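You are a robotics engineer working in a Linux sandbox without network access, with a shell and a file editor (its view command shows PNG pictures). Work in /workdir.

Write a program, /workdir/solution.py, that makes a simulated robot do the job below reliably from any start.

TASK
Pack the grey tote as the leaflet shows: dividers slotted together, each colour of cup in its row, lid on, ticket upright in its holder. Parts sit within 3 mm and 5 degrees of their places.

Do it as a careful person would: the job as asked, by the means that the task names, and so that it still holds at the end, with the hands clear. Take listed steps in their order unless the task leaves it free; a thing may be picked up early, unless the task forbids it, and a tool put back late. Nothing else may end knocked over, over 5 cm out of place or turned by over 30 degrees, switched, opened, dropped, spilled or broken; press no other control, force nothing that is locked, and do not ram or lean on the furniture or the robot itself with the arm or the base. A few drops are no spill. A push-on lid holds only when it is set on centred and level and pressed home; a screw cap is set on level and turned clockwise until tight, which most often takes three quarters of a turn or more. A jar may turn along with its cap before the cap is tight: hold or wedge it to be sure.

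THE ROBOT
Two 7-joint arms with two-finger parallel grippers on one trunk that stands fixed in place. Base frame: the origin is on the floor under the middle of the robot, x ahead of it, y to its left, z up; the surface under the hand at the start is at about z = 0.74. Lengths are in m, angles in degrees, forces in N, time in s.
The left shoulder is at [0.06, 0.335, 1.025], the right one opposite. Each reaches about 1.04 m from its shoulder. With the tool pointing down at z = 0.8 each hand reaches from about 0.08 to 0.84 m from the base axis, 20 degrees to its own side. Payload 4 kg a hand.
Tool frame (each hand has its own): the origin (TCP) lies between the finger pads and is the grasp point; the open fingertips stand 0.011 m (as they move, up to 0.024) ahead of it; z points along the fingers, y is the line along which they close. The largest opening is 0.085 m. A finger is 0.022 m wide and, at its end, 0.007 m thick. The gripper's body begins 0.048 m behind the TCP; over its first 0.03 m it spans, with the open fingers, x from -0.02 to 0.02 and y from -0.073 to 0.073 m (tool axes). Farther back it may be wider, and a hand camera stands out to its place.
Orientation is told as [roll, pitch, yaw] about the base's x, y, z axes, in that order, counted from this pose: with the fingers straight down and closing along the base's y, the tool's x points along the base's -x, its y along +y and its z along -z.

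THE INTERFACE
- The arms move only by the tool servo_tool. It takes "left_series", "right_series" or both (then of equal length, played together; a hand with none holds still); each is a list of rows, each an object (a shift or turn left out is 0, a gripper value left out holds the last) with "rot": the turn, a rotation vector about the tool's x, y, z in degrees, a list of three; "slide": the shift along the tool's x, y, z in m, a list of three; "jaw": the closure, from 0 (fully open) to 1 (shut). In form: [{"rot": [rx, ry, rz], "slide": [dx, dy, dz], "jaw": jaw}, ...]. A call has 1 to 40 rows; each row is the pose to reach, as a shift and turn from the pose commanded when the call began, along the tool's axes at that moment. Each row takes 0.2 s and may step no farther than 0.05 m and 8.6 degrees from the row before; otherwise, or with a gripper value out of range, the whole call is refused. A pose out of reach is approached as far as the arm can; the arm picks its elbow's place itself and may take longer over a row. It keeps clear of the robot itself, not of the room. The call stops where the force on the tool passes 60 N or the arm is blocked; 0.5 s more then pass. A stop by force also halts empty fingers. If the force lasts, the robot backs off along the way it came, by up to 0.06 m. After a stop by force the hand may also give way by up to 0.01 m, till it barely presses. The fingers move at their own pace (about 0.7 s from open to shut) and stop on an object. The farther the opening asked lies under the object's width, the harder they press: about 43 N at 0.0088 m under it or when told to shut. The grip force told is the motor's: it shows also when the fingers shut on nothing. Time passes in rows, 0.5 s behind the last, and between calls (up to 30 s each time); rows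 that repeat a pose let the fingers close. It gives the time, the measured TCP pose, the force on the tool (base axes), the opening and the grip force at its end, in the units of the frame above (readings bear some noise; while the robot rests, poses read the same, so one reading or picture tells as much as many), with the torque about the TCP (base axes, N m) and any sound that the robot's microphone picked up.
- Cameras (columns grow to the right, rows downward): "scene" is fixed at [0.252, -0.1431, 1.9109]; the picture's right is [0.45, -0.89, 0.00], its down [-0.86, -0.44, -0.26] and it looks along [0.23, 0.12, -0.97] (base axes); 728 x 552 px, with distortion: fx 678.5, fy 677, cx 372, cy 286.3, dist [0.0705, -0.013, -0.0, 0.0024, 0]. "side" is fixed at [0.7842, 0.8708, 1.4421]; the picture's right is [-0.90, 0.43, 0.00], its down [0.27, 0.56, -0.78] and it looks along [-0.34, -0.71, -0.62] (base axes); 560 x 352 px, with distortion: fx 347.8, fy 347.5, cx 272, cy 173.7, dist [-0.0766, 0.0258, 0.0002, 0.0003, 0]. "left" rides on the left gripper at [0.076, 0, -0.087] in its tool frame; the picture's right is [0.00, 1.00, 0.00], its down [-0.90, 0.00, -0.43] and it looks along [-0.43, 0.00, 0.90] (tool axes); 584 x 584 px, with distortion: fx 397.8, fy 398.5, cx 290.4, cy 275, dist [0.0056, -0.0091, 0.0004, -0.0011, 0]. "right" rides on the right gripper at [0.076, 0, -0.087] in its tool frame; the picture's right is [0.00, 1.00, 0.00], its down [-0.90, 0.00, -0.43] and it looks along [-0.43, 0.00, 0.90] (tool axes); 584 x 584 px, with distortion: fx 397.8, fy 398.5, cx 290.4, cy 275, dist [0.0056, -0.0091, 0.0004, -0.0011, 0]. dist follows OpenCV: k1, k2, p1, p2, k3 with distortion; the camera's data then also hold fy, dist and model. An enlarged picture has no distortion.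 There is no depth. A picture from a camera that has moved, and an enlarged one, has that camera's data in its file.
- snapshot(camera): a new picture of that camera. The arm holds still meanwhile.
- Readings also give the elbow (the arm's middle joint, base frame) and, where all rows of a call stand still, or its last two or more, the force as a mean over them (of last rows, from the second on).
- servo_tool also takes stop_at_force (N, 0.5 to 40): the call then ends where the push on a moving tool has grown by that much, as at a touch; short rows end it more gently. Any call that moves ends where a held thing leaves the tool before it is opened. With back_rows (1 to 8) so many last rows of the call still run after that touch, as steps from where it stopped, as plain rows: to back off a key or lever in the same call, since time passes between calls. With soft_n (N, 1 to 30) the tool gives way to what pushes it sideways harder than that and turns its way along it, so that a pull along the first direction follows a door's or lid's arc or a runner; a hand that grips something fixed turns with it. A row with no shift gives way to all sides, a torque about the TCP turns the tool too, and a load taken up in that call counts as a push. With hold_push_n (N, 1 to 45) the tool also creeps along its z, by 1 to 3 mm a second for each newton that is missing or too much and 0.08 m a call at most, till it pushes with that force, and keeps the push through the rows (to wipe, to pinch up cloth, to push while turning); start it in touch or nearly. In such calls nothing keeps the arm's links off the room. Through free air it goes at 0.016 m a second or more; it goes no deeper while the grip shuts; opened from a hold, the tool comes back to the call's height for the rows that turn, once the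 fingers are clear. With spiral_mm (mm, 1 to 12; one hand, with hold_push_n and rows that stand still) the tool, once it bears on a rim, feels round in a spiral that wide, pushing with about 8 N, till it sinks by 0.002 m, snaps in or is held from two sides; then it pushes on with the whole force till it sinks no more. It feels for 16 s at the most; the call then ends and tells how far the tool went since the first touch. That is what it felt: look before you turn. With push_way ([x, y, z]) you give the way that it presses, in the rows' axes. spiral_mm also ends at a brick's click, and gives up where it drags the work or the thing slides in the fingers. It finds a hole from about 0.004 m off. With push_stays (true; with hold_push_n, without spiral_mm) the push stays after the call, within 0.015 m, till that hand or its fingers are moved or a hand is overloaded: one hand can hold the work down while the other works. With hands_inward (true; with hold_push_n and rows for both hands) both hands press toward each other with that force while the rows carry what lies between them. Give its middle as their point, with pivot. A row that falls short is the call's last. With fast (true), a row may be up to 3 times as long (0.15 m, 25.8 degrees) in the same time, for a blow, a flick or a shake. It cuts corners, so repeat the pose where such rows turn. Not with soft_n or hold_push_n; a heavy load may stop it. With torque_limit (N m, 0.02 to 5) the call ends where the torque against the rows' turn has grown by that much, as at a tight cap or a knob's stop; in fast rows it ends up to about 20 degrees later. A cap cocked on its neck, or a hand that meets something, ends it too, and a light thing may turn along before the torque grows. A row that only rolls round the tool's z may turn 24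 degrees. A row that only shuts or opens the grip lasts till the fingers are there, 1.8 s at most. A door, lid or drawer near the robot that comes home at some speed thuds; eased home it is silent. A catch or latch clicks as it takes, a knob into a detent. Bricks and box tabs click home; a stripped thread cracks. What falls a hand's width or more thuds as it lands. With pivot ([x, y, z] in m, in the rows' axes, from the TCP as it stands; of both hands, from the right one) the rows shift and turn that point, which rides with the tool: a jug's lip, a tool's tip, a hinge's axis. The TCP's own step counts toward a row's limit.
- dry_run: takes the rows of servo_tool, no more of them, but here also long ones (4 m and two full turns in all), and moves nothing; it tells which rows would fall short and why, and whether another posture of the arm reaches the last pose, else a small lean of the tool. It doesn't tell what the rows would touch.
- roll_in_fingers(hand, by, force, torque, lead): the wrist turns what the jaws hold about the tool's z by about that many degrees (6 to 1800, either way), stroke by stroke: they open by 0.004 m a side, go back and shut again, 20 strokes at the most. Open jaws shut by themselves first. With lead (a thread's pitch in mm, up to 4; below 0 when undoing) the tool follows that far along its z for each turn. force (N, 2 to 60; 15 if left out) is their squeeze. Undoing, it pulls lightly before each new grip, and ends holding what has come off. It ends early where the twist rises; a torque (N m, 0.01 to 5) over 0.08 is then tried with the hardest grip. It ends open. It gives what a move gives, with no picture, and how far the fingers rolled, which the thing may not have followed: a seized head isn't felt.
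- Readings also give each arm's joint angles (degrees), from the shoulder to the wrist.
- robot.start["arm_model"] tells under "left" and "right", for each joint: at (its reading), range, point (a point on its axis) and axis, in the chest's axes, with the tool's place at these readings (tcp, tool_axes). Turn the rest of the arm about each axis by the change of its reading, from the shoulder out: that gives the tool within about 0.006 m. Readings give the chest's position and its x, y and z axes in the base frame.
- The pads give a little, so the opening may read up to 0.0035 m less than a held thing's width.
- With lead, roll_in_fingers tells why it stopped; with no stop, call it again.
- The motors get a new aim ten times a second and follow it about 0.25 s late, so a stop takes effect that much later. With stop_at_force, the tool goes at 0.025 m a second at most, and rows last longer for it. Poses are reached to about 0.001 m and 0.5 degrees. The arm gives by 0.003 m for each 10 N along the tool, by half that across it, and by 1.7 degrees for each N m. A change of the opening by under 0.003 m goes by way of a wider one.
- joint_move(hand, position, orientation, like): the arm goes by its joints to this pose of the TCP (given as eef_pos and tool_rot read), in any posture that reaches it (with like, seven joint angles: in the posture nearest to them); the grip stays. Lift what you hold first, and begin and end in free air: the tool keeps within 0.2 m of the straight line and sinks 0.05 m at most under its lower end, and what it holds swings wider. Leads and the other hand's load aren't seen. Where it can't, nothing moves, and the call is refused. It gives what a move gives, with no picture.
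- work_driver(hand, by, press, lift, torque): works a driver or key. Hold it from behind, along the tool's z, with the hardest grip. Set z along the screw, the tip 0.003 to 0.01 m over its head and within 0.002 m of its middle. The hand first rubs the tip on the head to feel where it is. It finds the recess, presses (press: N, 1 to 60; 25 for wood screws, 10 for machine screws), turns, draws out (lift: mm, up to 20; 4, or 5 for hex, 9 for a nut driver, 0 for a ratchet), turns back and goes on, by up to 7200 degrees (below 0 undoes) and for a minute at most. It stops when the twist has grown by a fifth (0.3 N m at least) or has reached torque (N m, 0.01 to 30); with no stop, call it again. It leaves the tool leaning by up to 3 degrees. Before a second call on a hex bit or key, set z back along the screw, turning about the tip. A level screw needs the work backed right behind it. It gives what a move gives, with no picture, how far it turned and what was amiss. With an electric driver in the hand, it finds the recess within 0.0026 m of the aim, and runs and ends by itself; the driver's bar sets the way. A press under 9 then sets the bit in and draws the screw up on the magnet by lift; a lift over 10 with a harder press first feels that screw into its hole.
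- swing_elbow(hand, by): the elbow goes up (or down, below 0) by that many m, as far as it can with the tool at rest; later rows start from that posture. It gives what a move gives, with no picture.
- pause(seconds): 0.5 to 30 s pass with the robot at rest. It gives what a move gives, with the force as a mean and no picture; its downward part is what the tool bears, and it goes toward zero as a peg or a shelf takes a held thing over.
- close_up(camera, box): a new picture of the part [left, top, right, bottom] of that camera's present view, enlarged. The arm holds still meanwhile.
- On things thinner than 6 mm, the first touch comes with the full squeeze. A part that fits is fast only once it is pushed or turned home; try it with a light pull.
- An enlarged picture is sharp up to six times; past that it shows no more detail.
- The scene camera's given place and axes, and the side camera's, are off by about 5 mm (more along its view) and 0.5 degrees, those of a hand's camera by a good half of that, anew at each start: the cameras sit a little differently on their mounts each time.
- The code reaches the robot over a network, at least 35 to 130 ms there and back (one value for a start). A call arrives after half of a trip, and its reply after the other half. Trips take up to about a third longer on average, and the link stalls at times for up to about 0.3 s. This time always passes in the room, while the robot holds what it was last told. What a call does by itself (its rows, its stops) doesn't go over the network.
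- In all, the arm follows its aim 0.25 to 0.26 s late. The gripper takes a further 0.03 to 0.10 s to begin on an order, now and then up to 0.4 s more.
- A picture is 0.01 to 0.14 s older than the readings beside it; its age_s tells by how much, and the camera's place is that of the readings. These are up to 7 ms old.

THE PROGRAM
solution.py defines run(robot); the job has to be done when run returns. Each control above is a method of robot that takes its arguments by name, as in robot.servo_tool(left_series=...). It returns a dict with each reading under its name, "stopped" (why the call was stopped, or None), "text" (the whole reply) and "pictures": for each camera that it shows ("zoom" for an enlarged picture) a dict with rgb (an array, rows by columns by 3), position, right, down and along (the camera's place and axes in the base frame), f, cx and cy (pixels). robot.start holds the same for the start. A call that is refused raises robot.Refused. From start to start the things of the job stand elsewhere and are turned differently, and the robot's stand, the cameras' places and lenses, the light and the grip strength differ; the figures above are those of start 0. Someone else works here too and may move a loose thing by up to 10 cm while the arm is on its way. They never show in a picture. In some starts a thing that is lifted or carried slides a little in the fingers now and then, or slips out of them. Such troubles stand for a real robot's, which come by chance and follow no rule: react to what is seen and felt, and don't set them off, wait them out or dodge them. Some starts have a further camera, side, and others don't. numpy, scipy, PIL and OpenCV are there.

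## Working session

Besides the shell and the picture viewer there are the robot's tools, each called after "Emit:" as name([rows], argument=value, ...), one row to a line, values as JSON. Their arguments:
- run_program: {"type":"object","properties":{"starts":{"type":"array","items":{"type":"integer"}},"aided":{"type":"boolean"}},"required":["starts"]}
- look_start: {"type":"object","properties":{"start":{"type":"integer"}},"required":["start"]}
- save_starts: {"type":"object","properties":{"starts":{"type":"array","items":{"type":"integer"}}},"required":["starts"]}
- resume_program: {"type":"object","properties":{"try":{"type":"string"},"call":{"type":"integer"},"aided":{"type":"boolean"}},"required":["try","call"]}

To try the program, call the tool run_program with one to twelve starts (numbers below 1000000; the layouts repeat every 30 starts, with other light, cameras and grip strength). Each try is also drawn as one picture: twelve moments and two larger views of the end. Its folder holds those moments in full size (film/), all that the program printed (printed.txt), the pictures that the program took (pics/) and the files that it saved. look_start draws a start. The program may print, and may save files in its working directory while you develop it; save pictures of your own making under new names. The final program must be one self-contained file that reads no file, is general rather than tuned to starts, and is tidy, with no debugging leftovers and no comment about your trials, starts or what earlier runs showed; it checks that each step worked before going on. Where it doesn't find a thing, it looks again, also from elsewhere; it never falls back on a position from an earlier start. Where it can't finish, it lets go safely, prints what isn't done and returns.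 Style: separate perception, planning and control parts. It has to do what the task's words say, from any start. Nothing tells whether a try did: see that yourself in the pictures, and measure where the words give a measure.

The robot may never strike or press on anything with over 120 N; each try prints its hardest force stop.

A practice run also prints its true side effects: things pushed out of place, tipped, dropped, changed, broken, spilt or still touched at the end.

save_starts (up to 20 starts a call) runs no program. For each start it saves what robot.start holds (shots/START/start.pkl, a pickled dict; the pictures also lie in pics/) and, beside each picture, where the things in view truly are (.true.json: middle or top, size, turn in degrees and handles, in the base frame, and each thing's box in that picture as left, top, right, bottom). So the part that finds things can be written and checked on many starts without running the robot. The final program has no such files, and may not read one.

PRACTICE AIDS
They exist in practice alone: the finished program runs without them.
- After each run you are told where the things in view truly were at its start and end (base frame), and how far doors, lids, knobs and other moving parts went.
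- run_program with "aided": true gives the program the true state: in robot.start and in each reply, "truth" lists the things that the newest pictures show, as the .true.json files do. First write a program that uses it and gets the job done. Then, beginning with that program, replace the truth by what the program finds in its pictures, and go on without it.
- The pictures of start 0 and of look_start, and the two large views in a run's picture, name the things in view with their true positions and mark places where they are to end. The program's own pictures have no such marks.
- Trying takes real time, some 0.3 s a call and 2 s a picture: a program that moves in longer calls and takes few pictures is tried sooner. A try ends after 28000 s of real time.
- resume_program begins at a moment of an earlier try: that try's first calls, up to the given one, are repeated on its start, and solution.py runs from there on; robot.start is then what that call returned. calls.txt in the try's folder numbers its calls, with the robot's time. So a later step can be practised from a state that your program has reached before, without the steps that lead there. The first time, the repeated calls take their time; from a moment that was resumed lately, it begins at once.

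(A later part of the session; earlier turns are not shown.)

```bash
cd /workdir && sed -n 290,560p src/j_job.py
```

```text
    def check_cups(self):
        unseen = self.scout.survey_cups()
        for colour, place in CUP_PLACES:
            cup = self.scene.occupant(place)
            if cup is None or cup in unseen or not self.scene.seated(cup, NEAR_ENOUGH):
                self.pack(f"{colour} cup", place, self.stand_cup)

    def choose(self, name, place):
        """Plans the transfer to a place, with put in the tote's frame; first shifts a part that is hard to get at."""
        for _ in range(5):
            scene, occupant = self.scene, self.scene.occupant(place)
            parts = [occupant] if occupant else self.scout.parts(name)
            kind, goal = parts[0].kind, scene.tote @ place
            transfer = plan_fetch(scene, parts, stances(kind, goal), self.failed)
            if transfer and transfer.grip in RAKES:
                self.rake(transfer)
            elif transfer:
                return replace(transfer, put=transfer.put and scene.tote.inverse() @ transfer.put)
            elif transfer := kind == "cup" and plan_staging(scene, parts, goal, self.failed):
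                self.set_down(self.take(transfer), transfer.put)
            else:
                break
        self.scout.look_again()
        raise Setback(f"no arm can bring a {name} to its place")

    # ---- taking and leaving

    def take(self, transfer, place=None):
        """Measures a part from close by, grips it and lifts it clear; a stray one has just been measured."""
        self.errand, self.bound_for = transfer, place
        arm, part, grip = self.mover.arm(transfer.side), transfer.part, transfer.grip
        if part.stray:
            self.mover.hover(arm, transfer.taken @ grip.tool, grip.free)
        else:
            views = self.scout.close_views(arm, part)
            if views:
                transfer.taken = self.scout.measure(part, views) @ transfer.taken
            self.mover.hover(arm, transfer.taken @ grip.tool, grip.free, PEEKS.get(part.kind, 0))
            transfer.taken = self.scout.measure(part, views + [arm.look()]) @ transfer.taken
        up = transfer.taken.R[:, 2] if part.stray else Z
        lowest = ((transfer.taken @ grip.tool)(bulk(grip.free)) @ up).min()
        self.grasp(arm, grip, transfer.taken, (np.concatenate(part.solids) @ up).max() + 6 * MM - lowest, part.name, up)
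        self.scene.remove(part)
        arm.load = transfer.load
        self.mover.lift(arm)
        arm.check_hold()
        return arm

    def grasp(self, arm, grip, pose, clearance, name, up=Z):
        """Comes down on the thing at this pose and shuts the fingers on it; for a scoop they feel for the floor."""
        goal = pose @ grip.tool
        if arm.lower(goal, clearance, 6, up) > (8 * MM if grip.scoops else 3 * MM):
            raise Setback(f"the fingers met something on their way to the {name}")
        if grip.scoops:
            arm.feel(goal.shifted(-up * 6 * MM), 3, 2 * MM)
        else:
            arm.settle(goal)
        arm.grip = grip
        arm.set_fingers(grip.hold)
        if not arm.holds():
            raise Setback(f"the fingers missed the {name}")

    def rake(self, transfer):
        """Drags a stray plate along under the shut fingertips, and finds it again."""
        self.failed.append(transfer)
        arm, plate = self.mover.arm(transfer.side), transfer.part
        goal, shift = transfer.taken @ transfer.grip.tool, transfer.put.p - transfer.taken.p
        self.mover.hover(arm, goal, 0.0)
        arm.lower(goal.shifted(-Z * 8 * MM), 0.03, 3)
        arm.rub(np.linspace(0.1 * shift, shift, 10), 4)
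        self.mover.lift(arm)
        self.scene.remove(plate)
        self.scout.search(replace(plate, pose=plate.pose.shifted(shift)))

    def hand_over(self, giver, place):
        """Passes a plate to the other arm; gives that arm and its transfer to the place."""
        scene, load = self.scene, giver.load
        plan = plan_handover(scene.terrain(), giver.side, load, giver.opening, stances(load.kind, scene.tote @ place))
        if plan is None:
            raise Setback(f"the {load.name} cannot be handed over")
        offer, transfer = plan
        self.mover.travel(giver, [offer])
        giver.check_hold()
        seen = giver.tool @ load.pose
        if giver.grip.scoops:
            seen = held_plate(giver.look(), load.kind, seen)
        taker, grip = self.mover.arms[transfer.side], transfer.grip
        stance = seen @ (offer @ load.pose).inverse() @ transfer.taken
        self.mover.travel(taker, [stance @ grip.tool @ Pose(-Z * 0.08)], WIDE)
        try:
            self.grasp(taker, grip, stance, 0.035, load.name, stance.R[:, 2])
        except Setback:
            self.step_back(taker, WIDE)
            raise
        taker.load, giver.load = replace(load, pose=grip.tool.inverse()), None
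        self.errand = replace(transfer, part=replace(load, place=place), taken=transfer.put)
        self.step_back(giver, giver.grip.free)
        if taker.wound:
            taker.unwind()
        taker.check_hold()
        return taker, replace(transfer, put=scene.tote.inverse() @ transfer.put)

    def step_back(self, arm, opening):
        """Opens a hand that is close to the other one and takes it away."""
        arm.grip = None
        arm.set_fingers(opening)
        arm.move(arm.aim @ Pose(-Z * 0.1), stride=0.012)
        self.mover.park(arm)

    def release(self, arm, place=None):
        """Lets go of the load and lifts the hand."""
        load, arm.load, self.errand = arm.load, None, None
        self.scene.add(replace(load, pose=arm.tool @ load.pose, place=place, stray=load.stray and not place))
        self.free(arm)

    def free(self, arm):
        grip, arm.grip = arm.grip, None
        if grip is not None:
            arm.set_fingers(grip.free)
        self.mover.lift(arm)

    def set_down(self, arm, pose, place=None):
        """Leaves the load at this pose; a plate has to find the gap between its pegs."""
        goal = (pose @ arm.grip.tool).shifted(-Z * 1.5 * MM)
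        self.mover.hover(arm, goal)
        arm.check_hold()
        caught = arm.lower(goal, 0.028, 10 if arm.load.kind in DIVIDERS else 4) > 9 * MM
        if caught and arm.load.kind in PLATES and not arm.thread(goal, [pose.R[:, 1]], 4, 9 * MM):
            arm.load.stray = True
        self.release(arm, place)

    def bring(self, arm, put):
        """Brings the load over its place in the tote, which is measured from there; gives the last view."""
        for _ in range(3):
            self.mover.hover(arm, self.scene.tote @ put @ arm.grip.tool, peek=PEEKS.get(arm.load.kind, 0))
            arm.check_hold()
            view = arm.look()
            if self.scout.follow_tote(arm, view.without(arm.tool(arm.load.solids[0]))):
                return view
        raise Setback("the tote does not stay in place")

    # ---- putting each kind of part in

    def slot_divider(self, arm, put):
        """A divider that catches by one end soon turns in the fingers, so it feels its way in lightly."""
        self.bring(arm, put)
        tote = self.scene.tote
        goal = (tote @ put @ arm.grip.tool).shifted(-Z * 2 * MM)
        arm.move(goal.shifted(Z * (TOTE[2] + 2 * MM)), stride=0.012)
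        if not arm.thread(goal, (tote.R[:, 1], tote.R[:, 0]), 3, 22 * MM, 0.032, 2.5):
            raise Setback(f"the {arm.load.name} does not go in")
        arm.press(15)

    def tamp(self, divider):
        """Presses a divider home with the shut fingertips."""
        transfer = plan_transfer(self.scene, [divider], TAMPERS, stances(divider.kind, divider.pose), ())
        if transfer:
            arm, home = self.mover.arm(transfer.side), self.scene.tote @ divider.place
            goal = Pose.flat(*home.p, transfer.taken.yaw) @ transfer.grip.tool
            self.mover.hover(arm, goal, 0.0)
            arm.lower(goal.shifted(-Z * 2 * MM), 0.035, 8)
            arm.press(20, 12)
            self.mover.lift(arm)

    def stand_cup(self, arm, put):
        view = self.bring(arm, put)
        expected = arm.tool @ arm.load.pose
        seen = held_cup(view, expected)
        foot = arm.tool.R.T @ (seen(Z * 0.01) - expected(Z * 0.01))
        goal = (self.scene.tote @ put @ arm.grip.tool @ Pose(-foot)).shifted(Z * MM)
        if arm.lower(goal, TOTE[2] + 3 * MM, 4) > 8 * MM:
            raise Setback(f"the {arm.load.name} does not go in")
        arm.settle(Pose((*goal.p[:2], arm.tool.p[2]), goal.R))

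    def put_lid_on(self, arm, put):
        """The lid blinds its hand's camera; if it has been on before, the other hand looks for the tote."""
        if self.errand.part.place:
            self.scout.look_at_tote(self.mover.arm(opposite(arm.side)))
            self.mover.arm(arm.side)
        goal = self.scene.tote @ put @ arm.grip.tool
        self.mover.hover(arm, goal)
        arm.check_hold()
        arm.lower(goal.shifted(-Z * 3 * MM), 0.02, 15)
        arm.press(25)

    def slide_ticket_in(self, arm, put):
        """Takes the ticket down past the lid's edge at a distance, and then along the tote's wall."""
        self.scout.look_at_tote(arm, 0.3, [lean_and_twist(arm.side, self.scene.tote @ put @ arm.grip.tool)[1]])
        tote, upright = self.scene.tote, Pose.flat(*put.p, put.yaw)
        goal = (tote @ upright @ arm.grip.tool).shifted(tote.R @ (0, -0.4 * MM, -MM))
        rim = HOLDER_HIGH[2] - put.p[2] + MM
        beside = goal.shifted(tote.R @ (0, -3 * MM, rim + MM))
        self.mover.hover(arm, beside)
        arm.check_hold()
        if arm.lower(beside.shifted(Z * 0.012), 0.028, 3.5) < 0.008:
            arm.feel(beside, 3.5, 3 * MM)
            if arm.thread(goal, [tote.R[:, 0]], 5, rim - 8 * MM):
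                arm.feel(tote @ put @ arm.grip.tool, 4, 3 * MM)
                return
        raise Setback("the ticket does not go in")

    # ---- after a setback

    def regroup(self, trouble):
        """Empties the hands: what they still hold goes back to where it came from, or else straight down."""
        errand, self.errand = self.errand, None
        if errand and not isinstance(trouble, Lost):
            self.failed.append(errand)
        for arm, way_out in itertools.product(self.mover.arms.values(), (self.take_back, self.put_down)):
            try:
                if arm.may_hold() and not isinstance(trouble, Lost):
                    way_out(arm, errand)
                if arm.load:
                    self.write_off(arm, errand)
                self.free(arm)
            except TROUBLES as more:
                print(f"while recovering: {more}")
                trouble = more

    def take_back(self, arm, errand):
        """The load may hang askew by now, so it is lifted higher than usual."""
        self.mover.lift(self.mover.arm(arm.side), spare=0.04)
        self.set_down(arm, errand.taken, errand.part.place)

    @staticmethod
    def put_down(arm, _):
        with contextlib.suppress(Setback):
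            arm.feel(Pose((*arm.tool.p[:2], TABLE), arm.tool.R), 3)

    def write_off(self, arm, errand):
        """Notes where a lost part has most likely come down, or looks for it."""
        lost, arm.load, place = replace(arm.load, pose=arm.tool @ arm.load.pose), None, self.bound_for
        self.free(arm)
        if place and norm((lost.pose.p - self.scene.tote(place.p))[:2]) < 0.02:
            self.scene.add(replace(lost, pose=self.scene.tote @ place, place=place, stray=False))
        elif lost.kind not in PLATES and norm((lost.pose.p - errand.taken.p)[:2]) < 0.03:
            self.scene.add(errand.part)
        else:
            self.scout.search(lost, errand.taken.p)

    def attempt(self, name, step):
        """Tries a step until it works or has failed too often; tells whether it worked."""
        self.errand, self.failed = None, []
        for _ in range(8):
            try:
                step()
                return True
            except TROUBLES as trouble:
                print(f"{name}: {trouble}")
                self.regroup(trouble)
        return False

    def withdraw(self):
        for arm in self.mover.arms.values():
            try:
                self.mover.park(arm)
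            except TROUBLES as trouble:
                print(f"parking: {trouble}")


def run(robot):
    packer = Packer(robot)
    steps = list(packer.steps())
    while steps and packer.attempt(*steps[0]):
        steps.pop(0)
    packer.withdraw()
    print("Not done: " + ", ".join(name for name, _ in steps) if steps else "The tote is packed.")
```

```bash
cd /workdir && sed -n 1,330p src/e_plan.py
```

```text
# ================================================================= planning
# -------------------------------------------------------------------- reach

SHOULDERS = {"left": np.array([0.06, 0.335, 1.025]), "right": np.array([0.06, -0.335, 1.025])}
UPPER_ARM, FOREARM, WRIST = 0.421, 0.3143, 0.3095
CRUISE = TABLE + 0.09


def opposite(side):
    return "right" if side == "left" else "left"


def wrist(tool):
    return tool.p - WRIST * tool.R[:, 2]


def strain(side, tool, give=0.0):
    """How awkward a tool pose is for an arm with its elbow up: 0 is easy, inf is out of reach."""
    arm = wrist(tool) - SHOULDERS[side]
    length = norm(arm)
    if not 0.258 - 0.01 * give < length < 0.732 + 0.002 * give:
        return np.inf
    way = arm / length
    along = (UPPER_ARM ** 2 - FOREARM ** 2 + length ** 2) / (2 * length)
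    forearm = unit(arm - way * along - unit(Z - way[2] * way) * np.sqrt(UPPER_ARM ** 2 - along ** 2))
    x, y, z = forearm @ tool.R
    bend, roll = np.arccos(np.clip(z, -1, 1)) / DEG, abs(np.arctan2(y, x)) / DEG
    square = unit(tool.R @ (y, -x, 0)) @ unit(np.array([-way[1], way[0], 0]))
    if not 18 - 10 * give < bend < 110 + 5 * give or roll > 145 + 25 * give or square < 0.35 - 0.3 * give:
        return np.inf
    return (max(0, length - 0.70) * 30 + max(0, 0.30 - length) * 15 + max(0, roll - 90) / 70
            + max(0, bend - 100) / 20 + max(0, 35 - bend) / 30 + max(0, 0.8 - square))


def bearing(side, tool):
    """Heading from the shoulder to the wrist."""
    return heading(wrist(tool) - SHOULDERS[side])


def pointing(twist, lean=(0, 0, 0)):
    """Tool axes: pointing down, twisted about the vertical, then leant."""
    return turn(lean) @ turn(Z * twist) @ DOWN


def lean_and_twist(side, tool):
    """Inverse of pointing; the twist is unwrapped to the range that the wrist can roll through."""
    lean = swing(Z, -tool.R[:, 2])
    twist, ahead = heading((turn(-lean) @ tool.R @ DOWN)[:, 0]), bearing(side, tool)
    return lean, ahead + (twist - ahead) % (2 * np.pi)


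def path(side, start, twist, goals, stride, swivel):
    """Tool poses, no farther apart than stride and swivel, from a start with about this twist by way of the goals."""
    lean, start_twist = lean_and_twist(side, start)
    here = np.array([*start.p, *lean, twist + wrap(start_twist - twist)])
    for goal in goals:
        lean, twist = lean_and_twist(side, goal)
        leg = np.array([*goal.p, *lean, twist]) - here
        count = max(1, int(np.ceil(max(norm(leg[:3]) / stride, (norm(leg[3:6]) + abs(leg[6])) / swivel))))
        for _ in range(count):
            here = here + leg / count
            yield Pose(here[:3], pointing(here[6], here[3:6]))


PARKS = {"left": Pose((0.28, 0.58, 1.0), pointing(225 * DEG)), "right": Pose((0.36, -0.38, 0.98), pointing(170 * DEG))}

# ---------------------------------------------------------------- clearance


def cloud(points, spacing):
    """Points along all lines between the corners of a convex thing."""
    lines = [np.linspace(a, b, int(norm(b - a) / spacing) + 2) for a, b in itertools.combinations(points, 2)]
    lines = np.concatenate(lines)
    return lines[np.unique(np.round(lines / spacing), axis=0, return_index=True)[1]]


@functools.lru_cache(maxsize=None)
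def hand_clouds(opening):
    """Points of the fingers and of the rest of the hand."""
    parts = hand_parts(opening)
    return [np.concatenate([np.concatenate([part, cloud(part, spacing)]) for part in group])
            for group, spacing in ((parts[:4], 4 * MM), (parts[4:], 10 * MM))]


def bulk(opening, load=None):
    """Points of the hand and of the part that it holds, whose pose is in the tool frame."""
    held = [] if load is None else [points if load.kind == "cup" else cloud(points, 0.015) for points in load.solids]
    return np.concatenate(hand_clouds(round(opening, 2)) + held)


class Terrain:
    """The height of what stands on the table, with margins of several widths.

    Room to the right of the last cup is not counted on, so the wrist stays left of border.
    """

    CELL, LOW, SHAPE = 2 * MM, np.array([0.1, -0.9]), (560, 900)
    MARGINS = (1, 2, 4, 8, 14)

    def __init__(self, solids, leaflet, cloth, border):
        height = np.zeros(self.SHAPE, np.float32)
        for points in sorted(solids, key=lambda points: points[:, 2].max()):
            outline = cv2.convexHull(self.cells(points)[:, ::-1].astype(np.int32))
            cv2.fillConvexPoly(height, outline, float(points[:, 2].max()))
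        if len(cloth):
            cells = tuple(self.cells(cloth).T)
            height[cells] = np.maximum(height[cells], TABLE + 0.045)
        if leaflet is not None:
            places = self.LOW + np.moveaxis(np.indices(self.SHAPE), 0, -1) * self.CELL
            local = (places - leaflet.p[:2]) @ leaflet.R[:2, :2]
            under = (local[..., 0] > -0.005) & (local[..., 0] < 0.2) & (np.abs(local[..., 1]) < LEAFLET[1] / 2 + 0.01)
            slope = TABLE + np.minimum((local[..., 0] + 0.012) / LEAFLET[0], 1.05) * LEAFLET[2]
            height = np.maximum(height, (slope * under).astype(np.float32))
        self.widened = [cv2.dilate(height, disc(margin, 1)) for margin in self.MARGINS]
        self.border = border

    def cells(self, points):
        return np.clip(np.round((points[:, :2] - self.LOW) / self.CELL).astype(int), 0, np.array(self.SHAPE) - 1)

    def room(self, points, floor=CRUISE - 0.01):
        """The widest margin that these points keep from all things; 0 if they touch one or the floor."""
        if points[:, 2].min() < floor:
            return 0.0
        cells, room = tuple(self.cells(points).T), 0.0
        for margin, height in zip(self.MARGINS, self.widened):
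            if (points[:, 2] - height[cells]).min() < margin * self.CELL * 0.6:
                break
            room = margin * self.CELL
        return room

    def overlap(self, points):
        """How deep these points lie within things, as a mean."""
        return np.maximum(self.widened[0][tuple(self.cells(points).T)] - points[:, 2], 0).mean()

    def strain(self, side, tool, give=0.0):
        """An arm's strain, raised where its hand comes near the parked one."""
        apart = min(norm((point - PARKS[opposite(side)].p)[:2]) for point in (tool.p, wrist(tool)))
        if wrist(tool)[1] < self.border - 0.02 * give or apart < 0.28 - 0.03 * give:
            return np.inf
        return strain(side, tool, give) + 3 * max(0, 0.45 - apart)

    def crowding(self, tool, opening):
        """A cost for a hand that has little room down among the things; inf for none."""
        fingers, body = hand_clouds(opening)
        rooms = self.room(tool(fingers), TABLE + 4 * MM), self.room(tool(body), TABLE + BOARD + 0.01)
        return 2 * MM / rooms[0] + 4 * MM / rooms[1] if min(rooms) else np.inf

    def hover(self, tool, points):
        """The lowest pose straight over this one that is clear of all things."""
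        tool = tool.shifted(Z * max(0, CRUISE - tool(points)[:, 2].min()))
        raised = (tool.shifted(Z * height) for height in np.arange(0, 0.08, 0.005))
        return next((pose for pose in raised if self.room(pose(points)) > 0.02), tool)


def route(side, start, twist, goal, terrain, points):
    """Waypoints that take the hand, given as points, to the goal in the clear; None if there are none.

    An arm that begins in a pose which would not be planned gets a short stretch to come out of it.
    """
    least = max(2 * MM, min(16 * MM, terrain.room(start(points)), terrain.room(goal(points))))
    stretch = 0.15 if terrain.strain(side, start, 0.5) == np.inf else 0.0

    def passable(way):
        return all((norm(step.p - start.p) < stretch or terrain.strain(side, step, 1) < np.inf)
                   and terrain.room(step(points)) >= least for step in path(side, start, twist, way, 0.02, 8 * DEG))

    def raised(pose, height, back=0.0):
        return pose.shifted(Z * max(0, height - pose.p[2]) - level(bearing(side, pose)) * back)

    ways = [[goal]]
    for back in (0, 0.04, 0.12):
        ways += [[raised(start, height, back), raised(goal, height, back), goal] for height in (0.89, 0.94, 1.0)]
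    midway = pointing((twist + lean_and_twist(side, goal)[1]) / 2)
    for ahead in ((bearing(side, start) + bearing(side, goal)) / 2, 0):
        middle = SHOULDERS[side] + level(ahead) * 0.48
        ways += [[raised(start, 0.9, back), Pose((*middle[:2], height), midway), raised(goal, 0.9, back), goal]
                 for back in (0, 0.03) for height in (0.93, 1.05)]
    return next(filter(passable, ways), None)


# --------------------------------------------------------------- viewpoints

SIGHT = CAMERA.R @ unit(np.array([0, -0.22, 1]))


def viewpoints(side, now, target, distance, terrain, points, slant=(0, 0, 0), twists=None):
    """Tool poses, the best first, from which the camera has the target in the free part of its picture.

    slant is the wished level offset of the camera per unit of height over the
    target; twists are the wished twists (the present one if left out).
    """
    wished, back = unit(Z + slant), unit((SHOULDERS[side] - target) * (1, 1, 0))
    present = lean_and_twist(side, now)[1]
    across = np.cross(Z, back)
    ways = [unit(wished + back * b + across * a) for b in (0, 0.2, 0.45, 0.8, 1.3, -0.25) for a in (0, -0.3, 0.3, 0.7)]
    options = []
    for way, roll in itertools.product(ways, np.arange(45, 316, 22.5) * DEG):
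        angle = heading(-back) + roll
        axes = pointing(angle, swing(pointing(angle) @ SIGHT, -way))
        tool = Pose(target + way * distance - axes @ CAMERA.p, axes)
        turning = 0.2 * abs(angle - present) if twists is None else min(abs(wrap(angle - np.array(twists))))
        options.append((4 * angle_between(way, wished) + turning + terrain.strain(side, tool), tool))
    options.sort(key=lambda option: option[0])
    return (tool for cost, tool in options if cost < np.inf and terrain.room(tool(points)) >= 16 * MM)


# ---------------------------------------------------------------- the scene

TOTE_WALLS = [corners(np.where(out > 0, TOTE / 2 - TOTE_WALL, -TOTE / 2) * (1, 1, 0),
                      np.where(out < 0, TOTE_WALL - TOTE / 2, TOTE * (0.5, 0.5, 1))) for out in (X, -X, Y, -Y)]
LEAFLET_WEDGE = np.array([(x, y, z) for x, z in ((0, 0), (1, 1), (1.2, 0)) for y in (-0.5, 0.5)]) * LEAFLET


@dataclass
class Scene:
    """What is known of the table."""
    tote: Pose = None
    leaflet: Pose = None
    loose: list = field(default_factory=list)
    packed: list = field(default_factory=list)
    pegs: list = field(default_factory=list)
    cloth: np.ndarray = ()
    flats: list = ()
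    border: float = -0.4

    @property
    def covered(self):
        return any(part.kind == "lid" for part in self.packed)

    def parts(self, name):
        return [part for part in self.loose if name in (part.name, part.kind)]

    def occupant(self, place):
        return next((part for part in self.packed if part.place is place), None)

    def within_tote(self, part):
        return (np.abs(self.tote.local(part.middle)[:2]) < TOTE[:2] / 2 + 0.01).all()

    def add(self, part):
        (self.packed if part.place else self.loose).append(part)

    def remove(self, part):
        (self.packed if part.place else self.loose).remove(part)

    def seated(self, part, within):
        """Whether a packed part's middle lies within this distance of its place, and it stands straight."""
        meant = replace(part, pose=self.tote @ part.place)
        return norm(part.middle - meant.middle) < within and norm(meant.pose.step_to(part.pose)[3:]) < 3.5 * DEG

    def move_tote(self, pose):
        for part in self.packed:
            part.pose = pose @ self.tote.inverse() @ part.pose
        self.tote = pose

    def terrain(self, without=None):
        parts = [part for part in self.loose + self.packed if part is not without]
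        solids = self.pegs + [points for part in parts for points in part.relief]
        if self.tote is not None:
            solids += [self.tote(points) for points in TOTE_WALLS + [corners(HOLDER_LOW, HOLDER_HIGH)]]
        if self.leaflet is None:
            solids.append(corners((0.7, -0.5, TABLE), (1.2, 0.5, TABLE + LEAFLET[2])))
        return Terrain(solids, self.leaflet, self.cloth, self.border)

    def inland(self, point):
        """How far a point lies within the span of the things that stand, and so from the table's edge."""
        things = self.pegs + [self.tote(corners(*block(TOTE))), self.leaflet(LEAFLET_WEDGE)]
        things = np.concatenate(things + [np.reshape(self.flats, (-1, 3))])
        return cv2.pointPolygonTest(cv2.convexHull(things[:, :2].astype(np.float32)), tuple(point[:2]), True)

    def screens(self):
        """The upper halves of the dividers in their stands, which may hide a fallen one."""
        return [part.pose(np.maximum(SOLIDS[part.kind][0], (-1, -1, LONG[2] / 2)))
                for part in self.loose if part.kind in DIVIDERS and not part.stray]

    def large_things(self):
        """Solids whose images are not to be searched for cups."""
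        things = [part.solids[0] for part in self.parts("lid")]
        things += [] if self.tote is None else [self.tote(corners(*block(TOTE)))]
        return things + ([] if self.leaflet is None else [self.leaflet(LEAFLET_WEDGE)])


# -------------------------------------------------------------------- grips


@dataclass(eq=False)
class Grip:
    """A way to hold a part: the tool's pose in the part's frame and the fingers' openings.

    slant is the turn by which the part comes into line with the fingers as it is lifted.
    """
    tool: Pose
    free: float
    hold: float
    reads: tuple
    cost: float
    sunk: float = 0.0
    scoops: bool = False
    slant: Pose = Pose()


def tool_at(spot, behind, pitch, opening):
    """The tool pose, pitched about the closing line, that has the spot so far behind its fingertips."""
    axes = turn(Y * pitch) @ DOWN
    return Pose(spot - axes[:, 2] * (fingertip(opening) - behind), axes)


def edge_grips(top, width, depth, offsets, free, reads, cost=0.0):
    """Grips from above on something upright, whose fingertips reach depth under its top."""
    return [Grip(tool_at(np.array([offset, 0, top - depth + 0.011 * abs(np.sin(pitch))]), 0, pitch, width),
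                 free, max(0, width - 0.009), reads, cost + 1.5 * abs(pitch) + 25 * abs(offset + 0.008 * np.sin(pitch)))
            for pitch in signed(0, 10, 20, 30, 38) for offset in np.array(offsets) * MM - 0.008 * np.sin(pitch)]


# The cells leave no room for fingers beside a cup, so it goes in on fingers spread within it.
INNER_GRIPS = [Grip(tool_at(Z * 0.033, 0.0205 - 0.011 * abs(pitch), pitch, 0), 0.0, 0.0167, (0.003, 0.016),
                    3 * abs(pitch), 0.033) for pitch in signed(0, 8, 16)]
OUTER_GRIPS = [Grip(tool_at(Z * 0.03, 0.007, pitch, 0.044), 0.06, 0.038, (0.04, 0.048), 0.5)
               for pitch in signed(0, 20, 33, 45, 57, 70, 87, 110, 135, 155)]
GRIPS = {
    "long divider": edge_grips(LONG[2], LONG[1], 0.024, (0, -25, 25), 0.012, (0.0015, 0.0045)),
    "short divider": edge_grips(SHORT[2], SHORT[1], 0.024, (0,), 0.012, (0.0015, 0.0045)),
    "cup": INNER_GRIPS,
    "lid": edge_grips(LID[2] + HANDLE[2], HANDLE[1], 0.0145, (0, -15, 15), 0.034, (0.011, 0.018)),
    "ticket": edge_grips(TICKET[2], TICKET[1], 0.016, (0,), 0.014, (0.0005, 0.003))}
# A lid that lies far off is reached by a hand that leans sideways.
GRIPS["lid"] += [replace(grip, slant=Pose(Z * 0.02, turn(X * roll)) @ Pose(-Z * 0.02), cost=grip.cost + 25 * abs(roll))
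                 for grip in GRIPS["lid"][:9:3] for roll in signed(4, 8)]
WALL_GRIPS = [replace(grip, tool=Pose.flat(*(out * (TOTE - TOTE_WALL) / 2), heading(out) + way) @ grip.tool)
```

```bash
cd /workdir && sed -n 330,630p src/e_plan.py
```

```text
WALL_GRIPS = [replace(grip, tool=Pose.flat(*(out * (TOTE - TOTE_WALL) / 2), heading(out) + way) @ grip.tool)
              for grip in edge_grips(TOTE[2], TOTE_WALL, 0.013, (0,), 0.014, (0.0015, 0.0045))[:3]
              for out in (X, -X, Y, -Y) for way in signed(90)]
# Not grips, but shut fingertips that rest on a spot, or across a divider's top.
RAKES = [Grip(tool_at(0 * Z, 0, pitch, 0), 0.0, 0.0, (), abs(pitch)) for pitch in signed(0, 10, 20)]
TAMPERS = [replace(grip, tool=Pose.flat(0, 0, LONG[2], np.pi / 2) @ grip.tool) for grip in RAKES]


def stances(kind, pose):
    """The poses that a part of this kind cannot be told from."""
    count = 16 if kind == "cup" and abs(pose.R[2, 2]) > 0.9 else 2
    return [pose @ Pose.flat(0, 0, 0, 2 * np.pi * k / count) for k in range(count)]


# ---------------------------------------------------------------- transfers


@dataclass
class Transfer:
    """Which arm takes which part with which grip, and the stances in which it is taken and put.

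    Without put, the part is to be handed to the other arm.
    """
    cost: float
    side: str
    part: Part
    grip: Grip
    taken: Pose
    put: Pose

    @property
    def load(self):
        """The part as it is held, with its pose in the tool frame."""
        askew = self.taken.inverse() @ self.part.pose if self.grip.scoops else Pose()
        return replace(self.part, pose=self.grip.tool.inverse() @ askew, place=None)


def easiest(side, poses, grip, terrain):
    """Cost and choice of the pose in which a part is easiest to get at with this grip."""
    options = []
    for pose in poses:
        tool = pose @ grip.tool
        cost = terrain.strain(side, tool.shifted(Z * 0.08))
        if cost < np.inf:
            options.append((max(cost, terrain.strain(side, tool)), pose))
    best = np.inf, None
    for cost, pose in sorted(options, key=lambda option: option[0]):
        if cost >= best[0] - 0.1:
            break
        best = min(best, (cost + terrain.crowding(pose @ grip.tool, grip.free), pose), key=lambda option: option[0])
    return best


def disfavour(failed, part, side, grip):
    """The cost that failed transfers add to their like."""
    return (3 if part.stray else 1) * sum(0.3 * (old.side == side) + 0.3 * (old.grip is grip) + 0.5 for old in failed
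                                          if old.grip not in RAKES and norm(old.part.middle - part.middle) < 0.02)


def plan_transfer(scene, parts, grips, places, failed):
    """The cheapest transfer of one of the parts to one of the places; None if there is none."""
    around_places = scene.terrain(without=parts[0] if len(parts) == 1 else None)
    putting = functools.cache(lambda side, grip: easiest(side, places, grip, around_places))
    best = None
    for part in parts:
        terrain = scene.terrain(without=part)
        for side, grip in itertools.product(SHOULDERS, grips):
            cost, taken = easiest(side, [pose @ grip.slant for pose in stances(part.kind, part.pose)], grip, terrain)
            cost += grip.cost + disfavour(failed, part, side, grip)
            limit = np.inf if best is None else best.cost
            if cost < limit and cost + putting(side, grip)[0] < limit:
                best = Transfer(cost + putting(side, grip)[0], side, part, grip, taken, putting(side, grip)[1])
    return best


def within_reach(scene, tote):
    """Whether all parts could be brought to a tote that stands here, even if it creeps a little."""
    def serves(side, grip, kind, pose):
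        tools = [stance @ grip.tool for stance in stances(kind, pose)]
        return any(max(strain(side, tool), strain(side, tool.shifted(Z * 0.08))) < np.inf for tool in tools)

    cup_places = [("cup", place) for _, place in CUP_PLACES]
    for kind, place in DIVIDER_PLACES + cup_places + [("lid", LID_PLACE), ("ticket", TICKET_PLACE)]:
        sources = [] if kind == "cup" else [part.pose for part in scene.parts(kind) if part.upright]
        for creep in circle(0.012, 0, 3):
            if not any(serves(side, grip, kind, tote.shifted(creep) @ place)
                       and all(serves(side, grip, kind, pose @ grip.slant) for pose in sources)
                       for grip in GRIPS[kind] for side in SHOULDERS):
                return False
    return True


def plan_haul(scene):
    """A short slide of the tote that brings all of it within reach; None if none is needed or will do."""
    if within_reach(scene, scene.tote):
        return None
    terrain, foot = replace(scene, tote=None).terrain(), cloud(corners(*block(TOTE)), 0.01)
    for length, aside in itertools.product((0.02, 0.032), signed(0, 25, 50)):
        goal = scene.tote.shifted(-level(aside) * length)
        if terrain.room(goal(foot), TABLE - MM) >= 8 * MM and within_reach(scene, goal):
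            hauls = [Transfer(max(easiest(side, [pose], grip, terrain)[0] for pose in (scene.tote, goal))
                              + 10 * norm(np.cross(scene.tote.R @ grip.tool.p, level(aside))[2:]),
                              side, None, grip, scene.tote, goal) for side in SHOULDERS for grip in WALL_GRIPS]
            return min((haul for haul in hauls if haul.cost < np.inf), key=lambda haul: haul.cost, default=None)
    return None


def staging_spots(scene, place):
    """Free flat spots from which a standing cup can be taken to this place, the handiest first."""
    terrain = scene.terrain()
    ways = [(side, grip) for side, grip in itertools.product(SHOULDERS, INNER_GRIPS)
            if easiest(side, stances("cup", place), grip, terrain)[0] < np.inf]
    spots = []
    for spot in scene.flats:
        if terrain.room(spot + circle(0.03, 0.02, 12), TABLE) >= 16 * MM:
            poses = stances("cup", Pose(spot))[::4]
            cost = min((grip.cost + terrain.strain(side, (pose @ grip.tool).shifted(Z * 0.08))
                        for side, grip in ways for pose in poses), default=np.inf)
            spots.append((cost + abs(spot[1] + 0.2), spot))
    chosen = []
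    for cost, spot in sorted(spots, key=lambda item: item[0]):
        if cost < np.inf and len(chosen) < 10 and all(norm(spot - rival) > 0.055 for rival in chosen):
            chosen.append(spot)
    return chosen


def easy_to_stand(pose):
    """Whether an arm can take a cup that lies like this by a grip that also suits it when it stands."""
    tools = [stance @ grip.tool for stance in stances("cup", pose) for grip in OUTER_GRIPS[5:7]]
    return any(tool.R[2, 2] < 0 and strain(side, tool) < 0.2 for tool in tools for side in SHOULDERS)


def plan_staging(scene, cups, place, failed):
    """A transfer that makes one of the cups easier to take to its place; None if there is none."""
    spots = staging_spots(scene, place)
    standing = [pose for spot in spots for pose in stances("cup", Pose(spot))[::2]]
    lying = [Pose.flat(*spot, yaw) @ ON_ITS_SIDE for spot in spots for yaw in signed(30, 90, 125)]
    lying = [stance for pose in lying if easy_to_stand(pose) for stance in stances("cup", pose)]
    upright = [cup for cup in cups if cup.upright]
    return ((upright and plan_transfer(scene, upright, INNER_GRIPS, standing, failed))
            or plan_transfer(scene, cups, OUTER_GRIPS, standing, failed)
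            or plan_transfer(scene, cups, OUTER_GRIPS, lying, failed))


# ------------------------------------------------------------ fallen plates
# A divider that leans is pinched upright. A plate that lies is scooped up across its breadth and handed to
# the other arm, which takes it by its top. One that leaves no room for either is first raked into the open.

MEETING, WIDE = np.array([0.5, 0, 1.0]), 0.026
# A cost that a grip only comes to by failing again and again.
HOPELESS = 8


def bed(plate, share=0.0):
    """The frame under a fallen plate, x along the two edges that the fingers take, and the breadth it covers.

    From one of these edges to the other it follows this share of the plate's slope.
    """
    along, slope = plate.pose.R.T[[2, 0] if plate.kind == "ticket" else [0, 2]]
    across = unit(np.cross(Z, along))
    across = unit(across * (1 - share) + slope * np.sign(slope @ across) * share)
    frame = Pose(plate.middle, np.column_stack([along, across, np.cross(along, across)]))
    points = frame.local(plate.solids[0])
    return frame @ Pose(Z * points[:, 2].min()), round(np.ptp(points[:, 1]), 3)


@functools.cache
def pinches(kind, free, depths):
    """Grips all along the top of a divider."""
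    offsets = {"long divider": (0, 40, -40, 75, -75, 100, -100), "short divider": (0, 58, -58, 72, -72)}.get(kind, ())
    return [grip for depth in depths
            for grip in edge_grips(LONG[2], LONG[1], depth, offsets, free, (0.0015, 0.0045), 0.02 / depth)]


@functools.cache
def scoops(kind, breadth):
    """Grips across a plate that covers this breadth; there are none if it is too steep to stay between the pads."""
    full, offsets = {"long divider": (LONG[2], (30, 45, 75, 88, 100)),
                     "short divider": (SHORT[2], (15, 45, 58, 70, 80)), "ticket": (TICKET[0], (8, 20))}[kind]
    if breadth <= 0.85 * full:
        return []
    grips = edge_grips(0, breadth, 0, offsets + tuple(-offset for offset in offsets), breadth + 0.011,
                       (0.7 * full, full + 2 * MM))
    return [replace(grip, hold=0.0, scoops=True) for grip in grips if grip.tool.tilt > 155 * DEG]


def holds_on(plate):
    """The frames in which a plate may be taken hold of, each with its grips.

    A scoop can follow a plate's slope only where that is perched, with room under its lower edge.
    """
    kind, (under, breadth) = plate.kind, bed(plate)
    if plate.upright:
        yield plate.pose, pinches(kind, 0.0095, (0.013, 0.007, 0.024))
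    if 10 * DEG < plate.pose.tilt < 55 * DEG:
        yield under, pinches(kind, breadth + 0.008, (0.031, 0.024))
    perched = plate.solids[0][:, 2].min() > TABLE + 2 * BOARD and 0.4 < abs(plate.pose.R[2, 2]) < 0.92
    for under, breadth in (bed(plate, share) for share in ((0, 0.5, 0.75, 1) if perched else (0,))):
        yield under, scoops(kind, breadth)


def roomy(terrain, plate, frame, grips, failed=()):
    """Transfers that begin with those of the grips for which there is room in this frame, also while they shut."""
    options = []
    for side, grip, stance in itertools.product(SHOULDERS, grips, stances(plate.kind, frame)):
        cost = easiest(side, [stance.shifted(Z * 5 * MM * grip.scoops)], grip, terrain)[0]
        shutting = () if grip.scoops else (grip.free / 2, grip.reads[1])
        if cost < np.inf and all(terrain.crowding(stance @ grip.tool, opening) < np.inf for opening in shutting):
            cost += grip.cost + 2 * frame.tilt + disfavour(failed, plate, side, grip)
            options.append(Transfer(cost, side, plate, grip, stance, None))
    return options


def plan_handover(terrain, side, load, opening, places):
    """The pose in which this arm holds out its load, and the other's transfer from there; None if there is none."""
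    other, hand, points = opposite(side), KDTree(bulk(opening)), bulk(opening, load)
    inward = unit(SHOULDERS[other] - SHOULDERS[side])
    offers = [Pose(MEETING, pointing(twist * DEG, np.cross(inward, Z) * lean * DEG))
              for twist in range(0, 360, 20) for lean in (25, 40, 55, 70)]
    offers = [(terrain.strain(side, offer), offer) for offer in offers if terrain.room(offer(points)) >= 16 * MM]
    options = []
    grips = GRIPS[load.kind] + pinches(load.kind, 0.012, (0.024,))
    for grip, stance in itertools.product(grips, stances(load.kind, load.pose)):
        cost, put = easiest(other, places, grip, terrain)
        gap = hand.query((stance @ grip.tool)(bulk(WIDE)), distance_upper_bound=0.03)[0].min()
        for effort, offer in offers if cost < np.inf and gap > 0.012 else ():
            tool = offer @ stance @ grip.tool
            if effort < np.inf and tool.R[2, 2] < 0 and (wrist(tool) - wrist(offer)) @ inward > 0.3:
                effort += max(terrain.strain(other, tool @ Pose(-Z * back)) for back in (0, 0.08))
                total = cost + grip.cost + effort + 0.01 / gap
                if total < np.inf:
                    options.append((offer, Transfer(total, other, load, grip, offer @ stance, put)))
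    return min(options, key=lambda option: option[1].cost, default=None)


def plan_salvage(scene, plate, places, failed):
    """The cheapest hold on a plate with which it can be put in or else handed over; None if there is none."""
    terrain = scene.terrain(without=plate)
    options = [option for frame, grips in holds_on(plate) for option in roomy(terrain, plate, frame, grips, failed)]
    for option in sorted(options, key=lambda option: option.cost)[:50]:
        side, grip = option.side, option.grip
        option.put = None if grip.scoops else easiest(side, places, grip, terrain)[1]
        if option.put or plan_handover(terrain, side, option.load, np.mean(grip.reads), places):
            return option
    return None


def plan_rake(scene, plate, failed):
    """A drag with the shut fingertips, best one that is new, meets nothing and ends where there is room for a hold."""
    terrain, (under, breadth) = scene.terrain(without=plate), bed(plate)
    length = TICKET[2] if plate.kind == "ticket" else PLATES[plate.kind][0]
    spot = Pose.flat(*(plate.middle + Z * (plate.middle - under.p)[2] * min(1, 0.02 / breadth)), under.yaw)
    foot = under(patch((length, breadth), 4 * MM, count=40))
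    tried = [unit(old.put.p - old.taken.p) for old in failed if old.grip in RAKES]

    def drawback(shift):
        met = sum(terrain.overlap(foot + step) for step in np.linspace(0 * Z, shift, round(norm(shift) / 0.005)))
        room = any(roomy(terrain, plate, frame.shifted(shift), grips[:30]) for frame, grips in holds_on(plate))
        return (10 * norm(shift) + 2 * sum(way @ unit(shift) > 0.8 for way in tried) + met / MM + (not room)
                + 30 * max(0, 0.02 - scene.inland(plate.middle + shift)))

    starts = [spot @ Pose.flat(offset * length, 0, 0, quarter * np.pi / 2)
              for offset in (0, -0.15, 0.15, -0.4, 0.4) for quarter in range(4)]
    shifts = [level(under.yaw + eighth * np.pi / 4) * far for far in (0.02, 0.04) for eighth in range(8)]
    least = min(scene.inland(plate.middle), -0.05)
    for shift in sorted((shift for shift in shifts if scene.inland(plate.middle + shift) > least), key=drawback):
        rakes = [Transfer(max(easiest(side, [start.shifted(shift * share)], grip, terrain)[0] for share in (0, 0.5, 1))
                          + grip.cost + 40 * norm(start.p - spot.p), side, plate, grip, start, start.shifted(shift))
                 for side in SHOULDERS for grip in RAKES for start in starts]
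        best = min(rakes, key=lambda rake: rake.cost)
        if best.cost < np.inf:
            return best
    return None


def plan_fetch(scene, parts, places, failed):
    """The next move that brings one of the parts towards one of the places; None if there is none.

    The tote has to be clear first. Then go the parts that stand, and plates from the front, as
    that leaves the most room round one that has fallen.
    """
    parts = [part for part in parts if part.stray and scene.within_tote(part)] or parts
    plates = sorted((part for part in parts if part.kind in PLATES), key=lambda plate: plate.middle[0])
    groups = [[plate] for plate in plates] or [parts]
    plans = itertools.chain(
        (plan_transfer(scene, [part for part in group if part.upright], GRIPS[parts[0].kind], places, failed)
         for group in groups),
        (plan_salvage(scene, plate, places, failed) for plate in sorted(plates, key=lambda plate: plate.pose.tilt)),
        (plan_rake(scene, plate, failed) for plate in plates if plate.stray))
    plan = None
    for plan in filter(None, plans):
        if plan.cost < HOPELESS:
            break
    return plan
```

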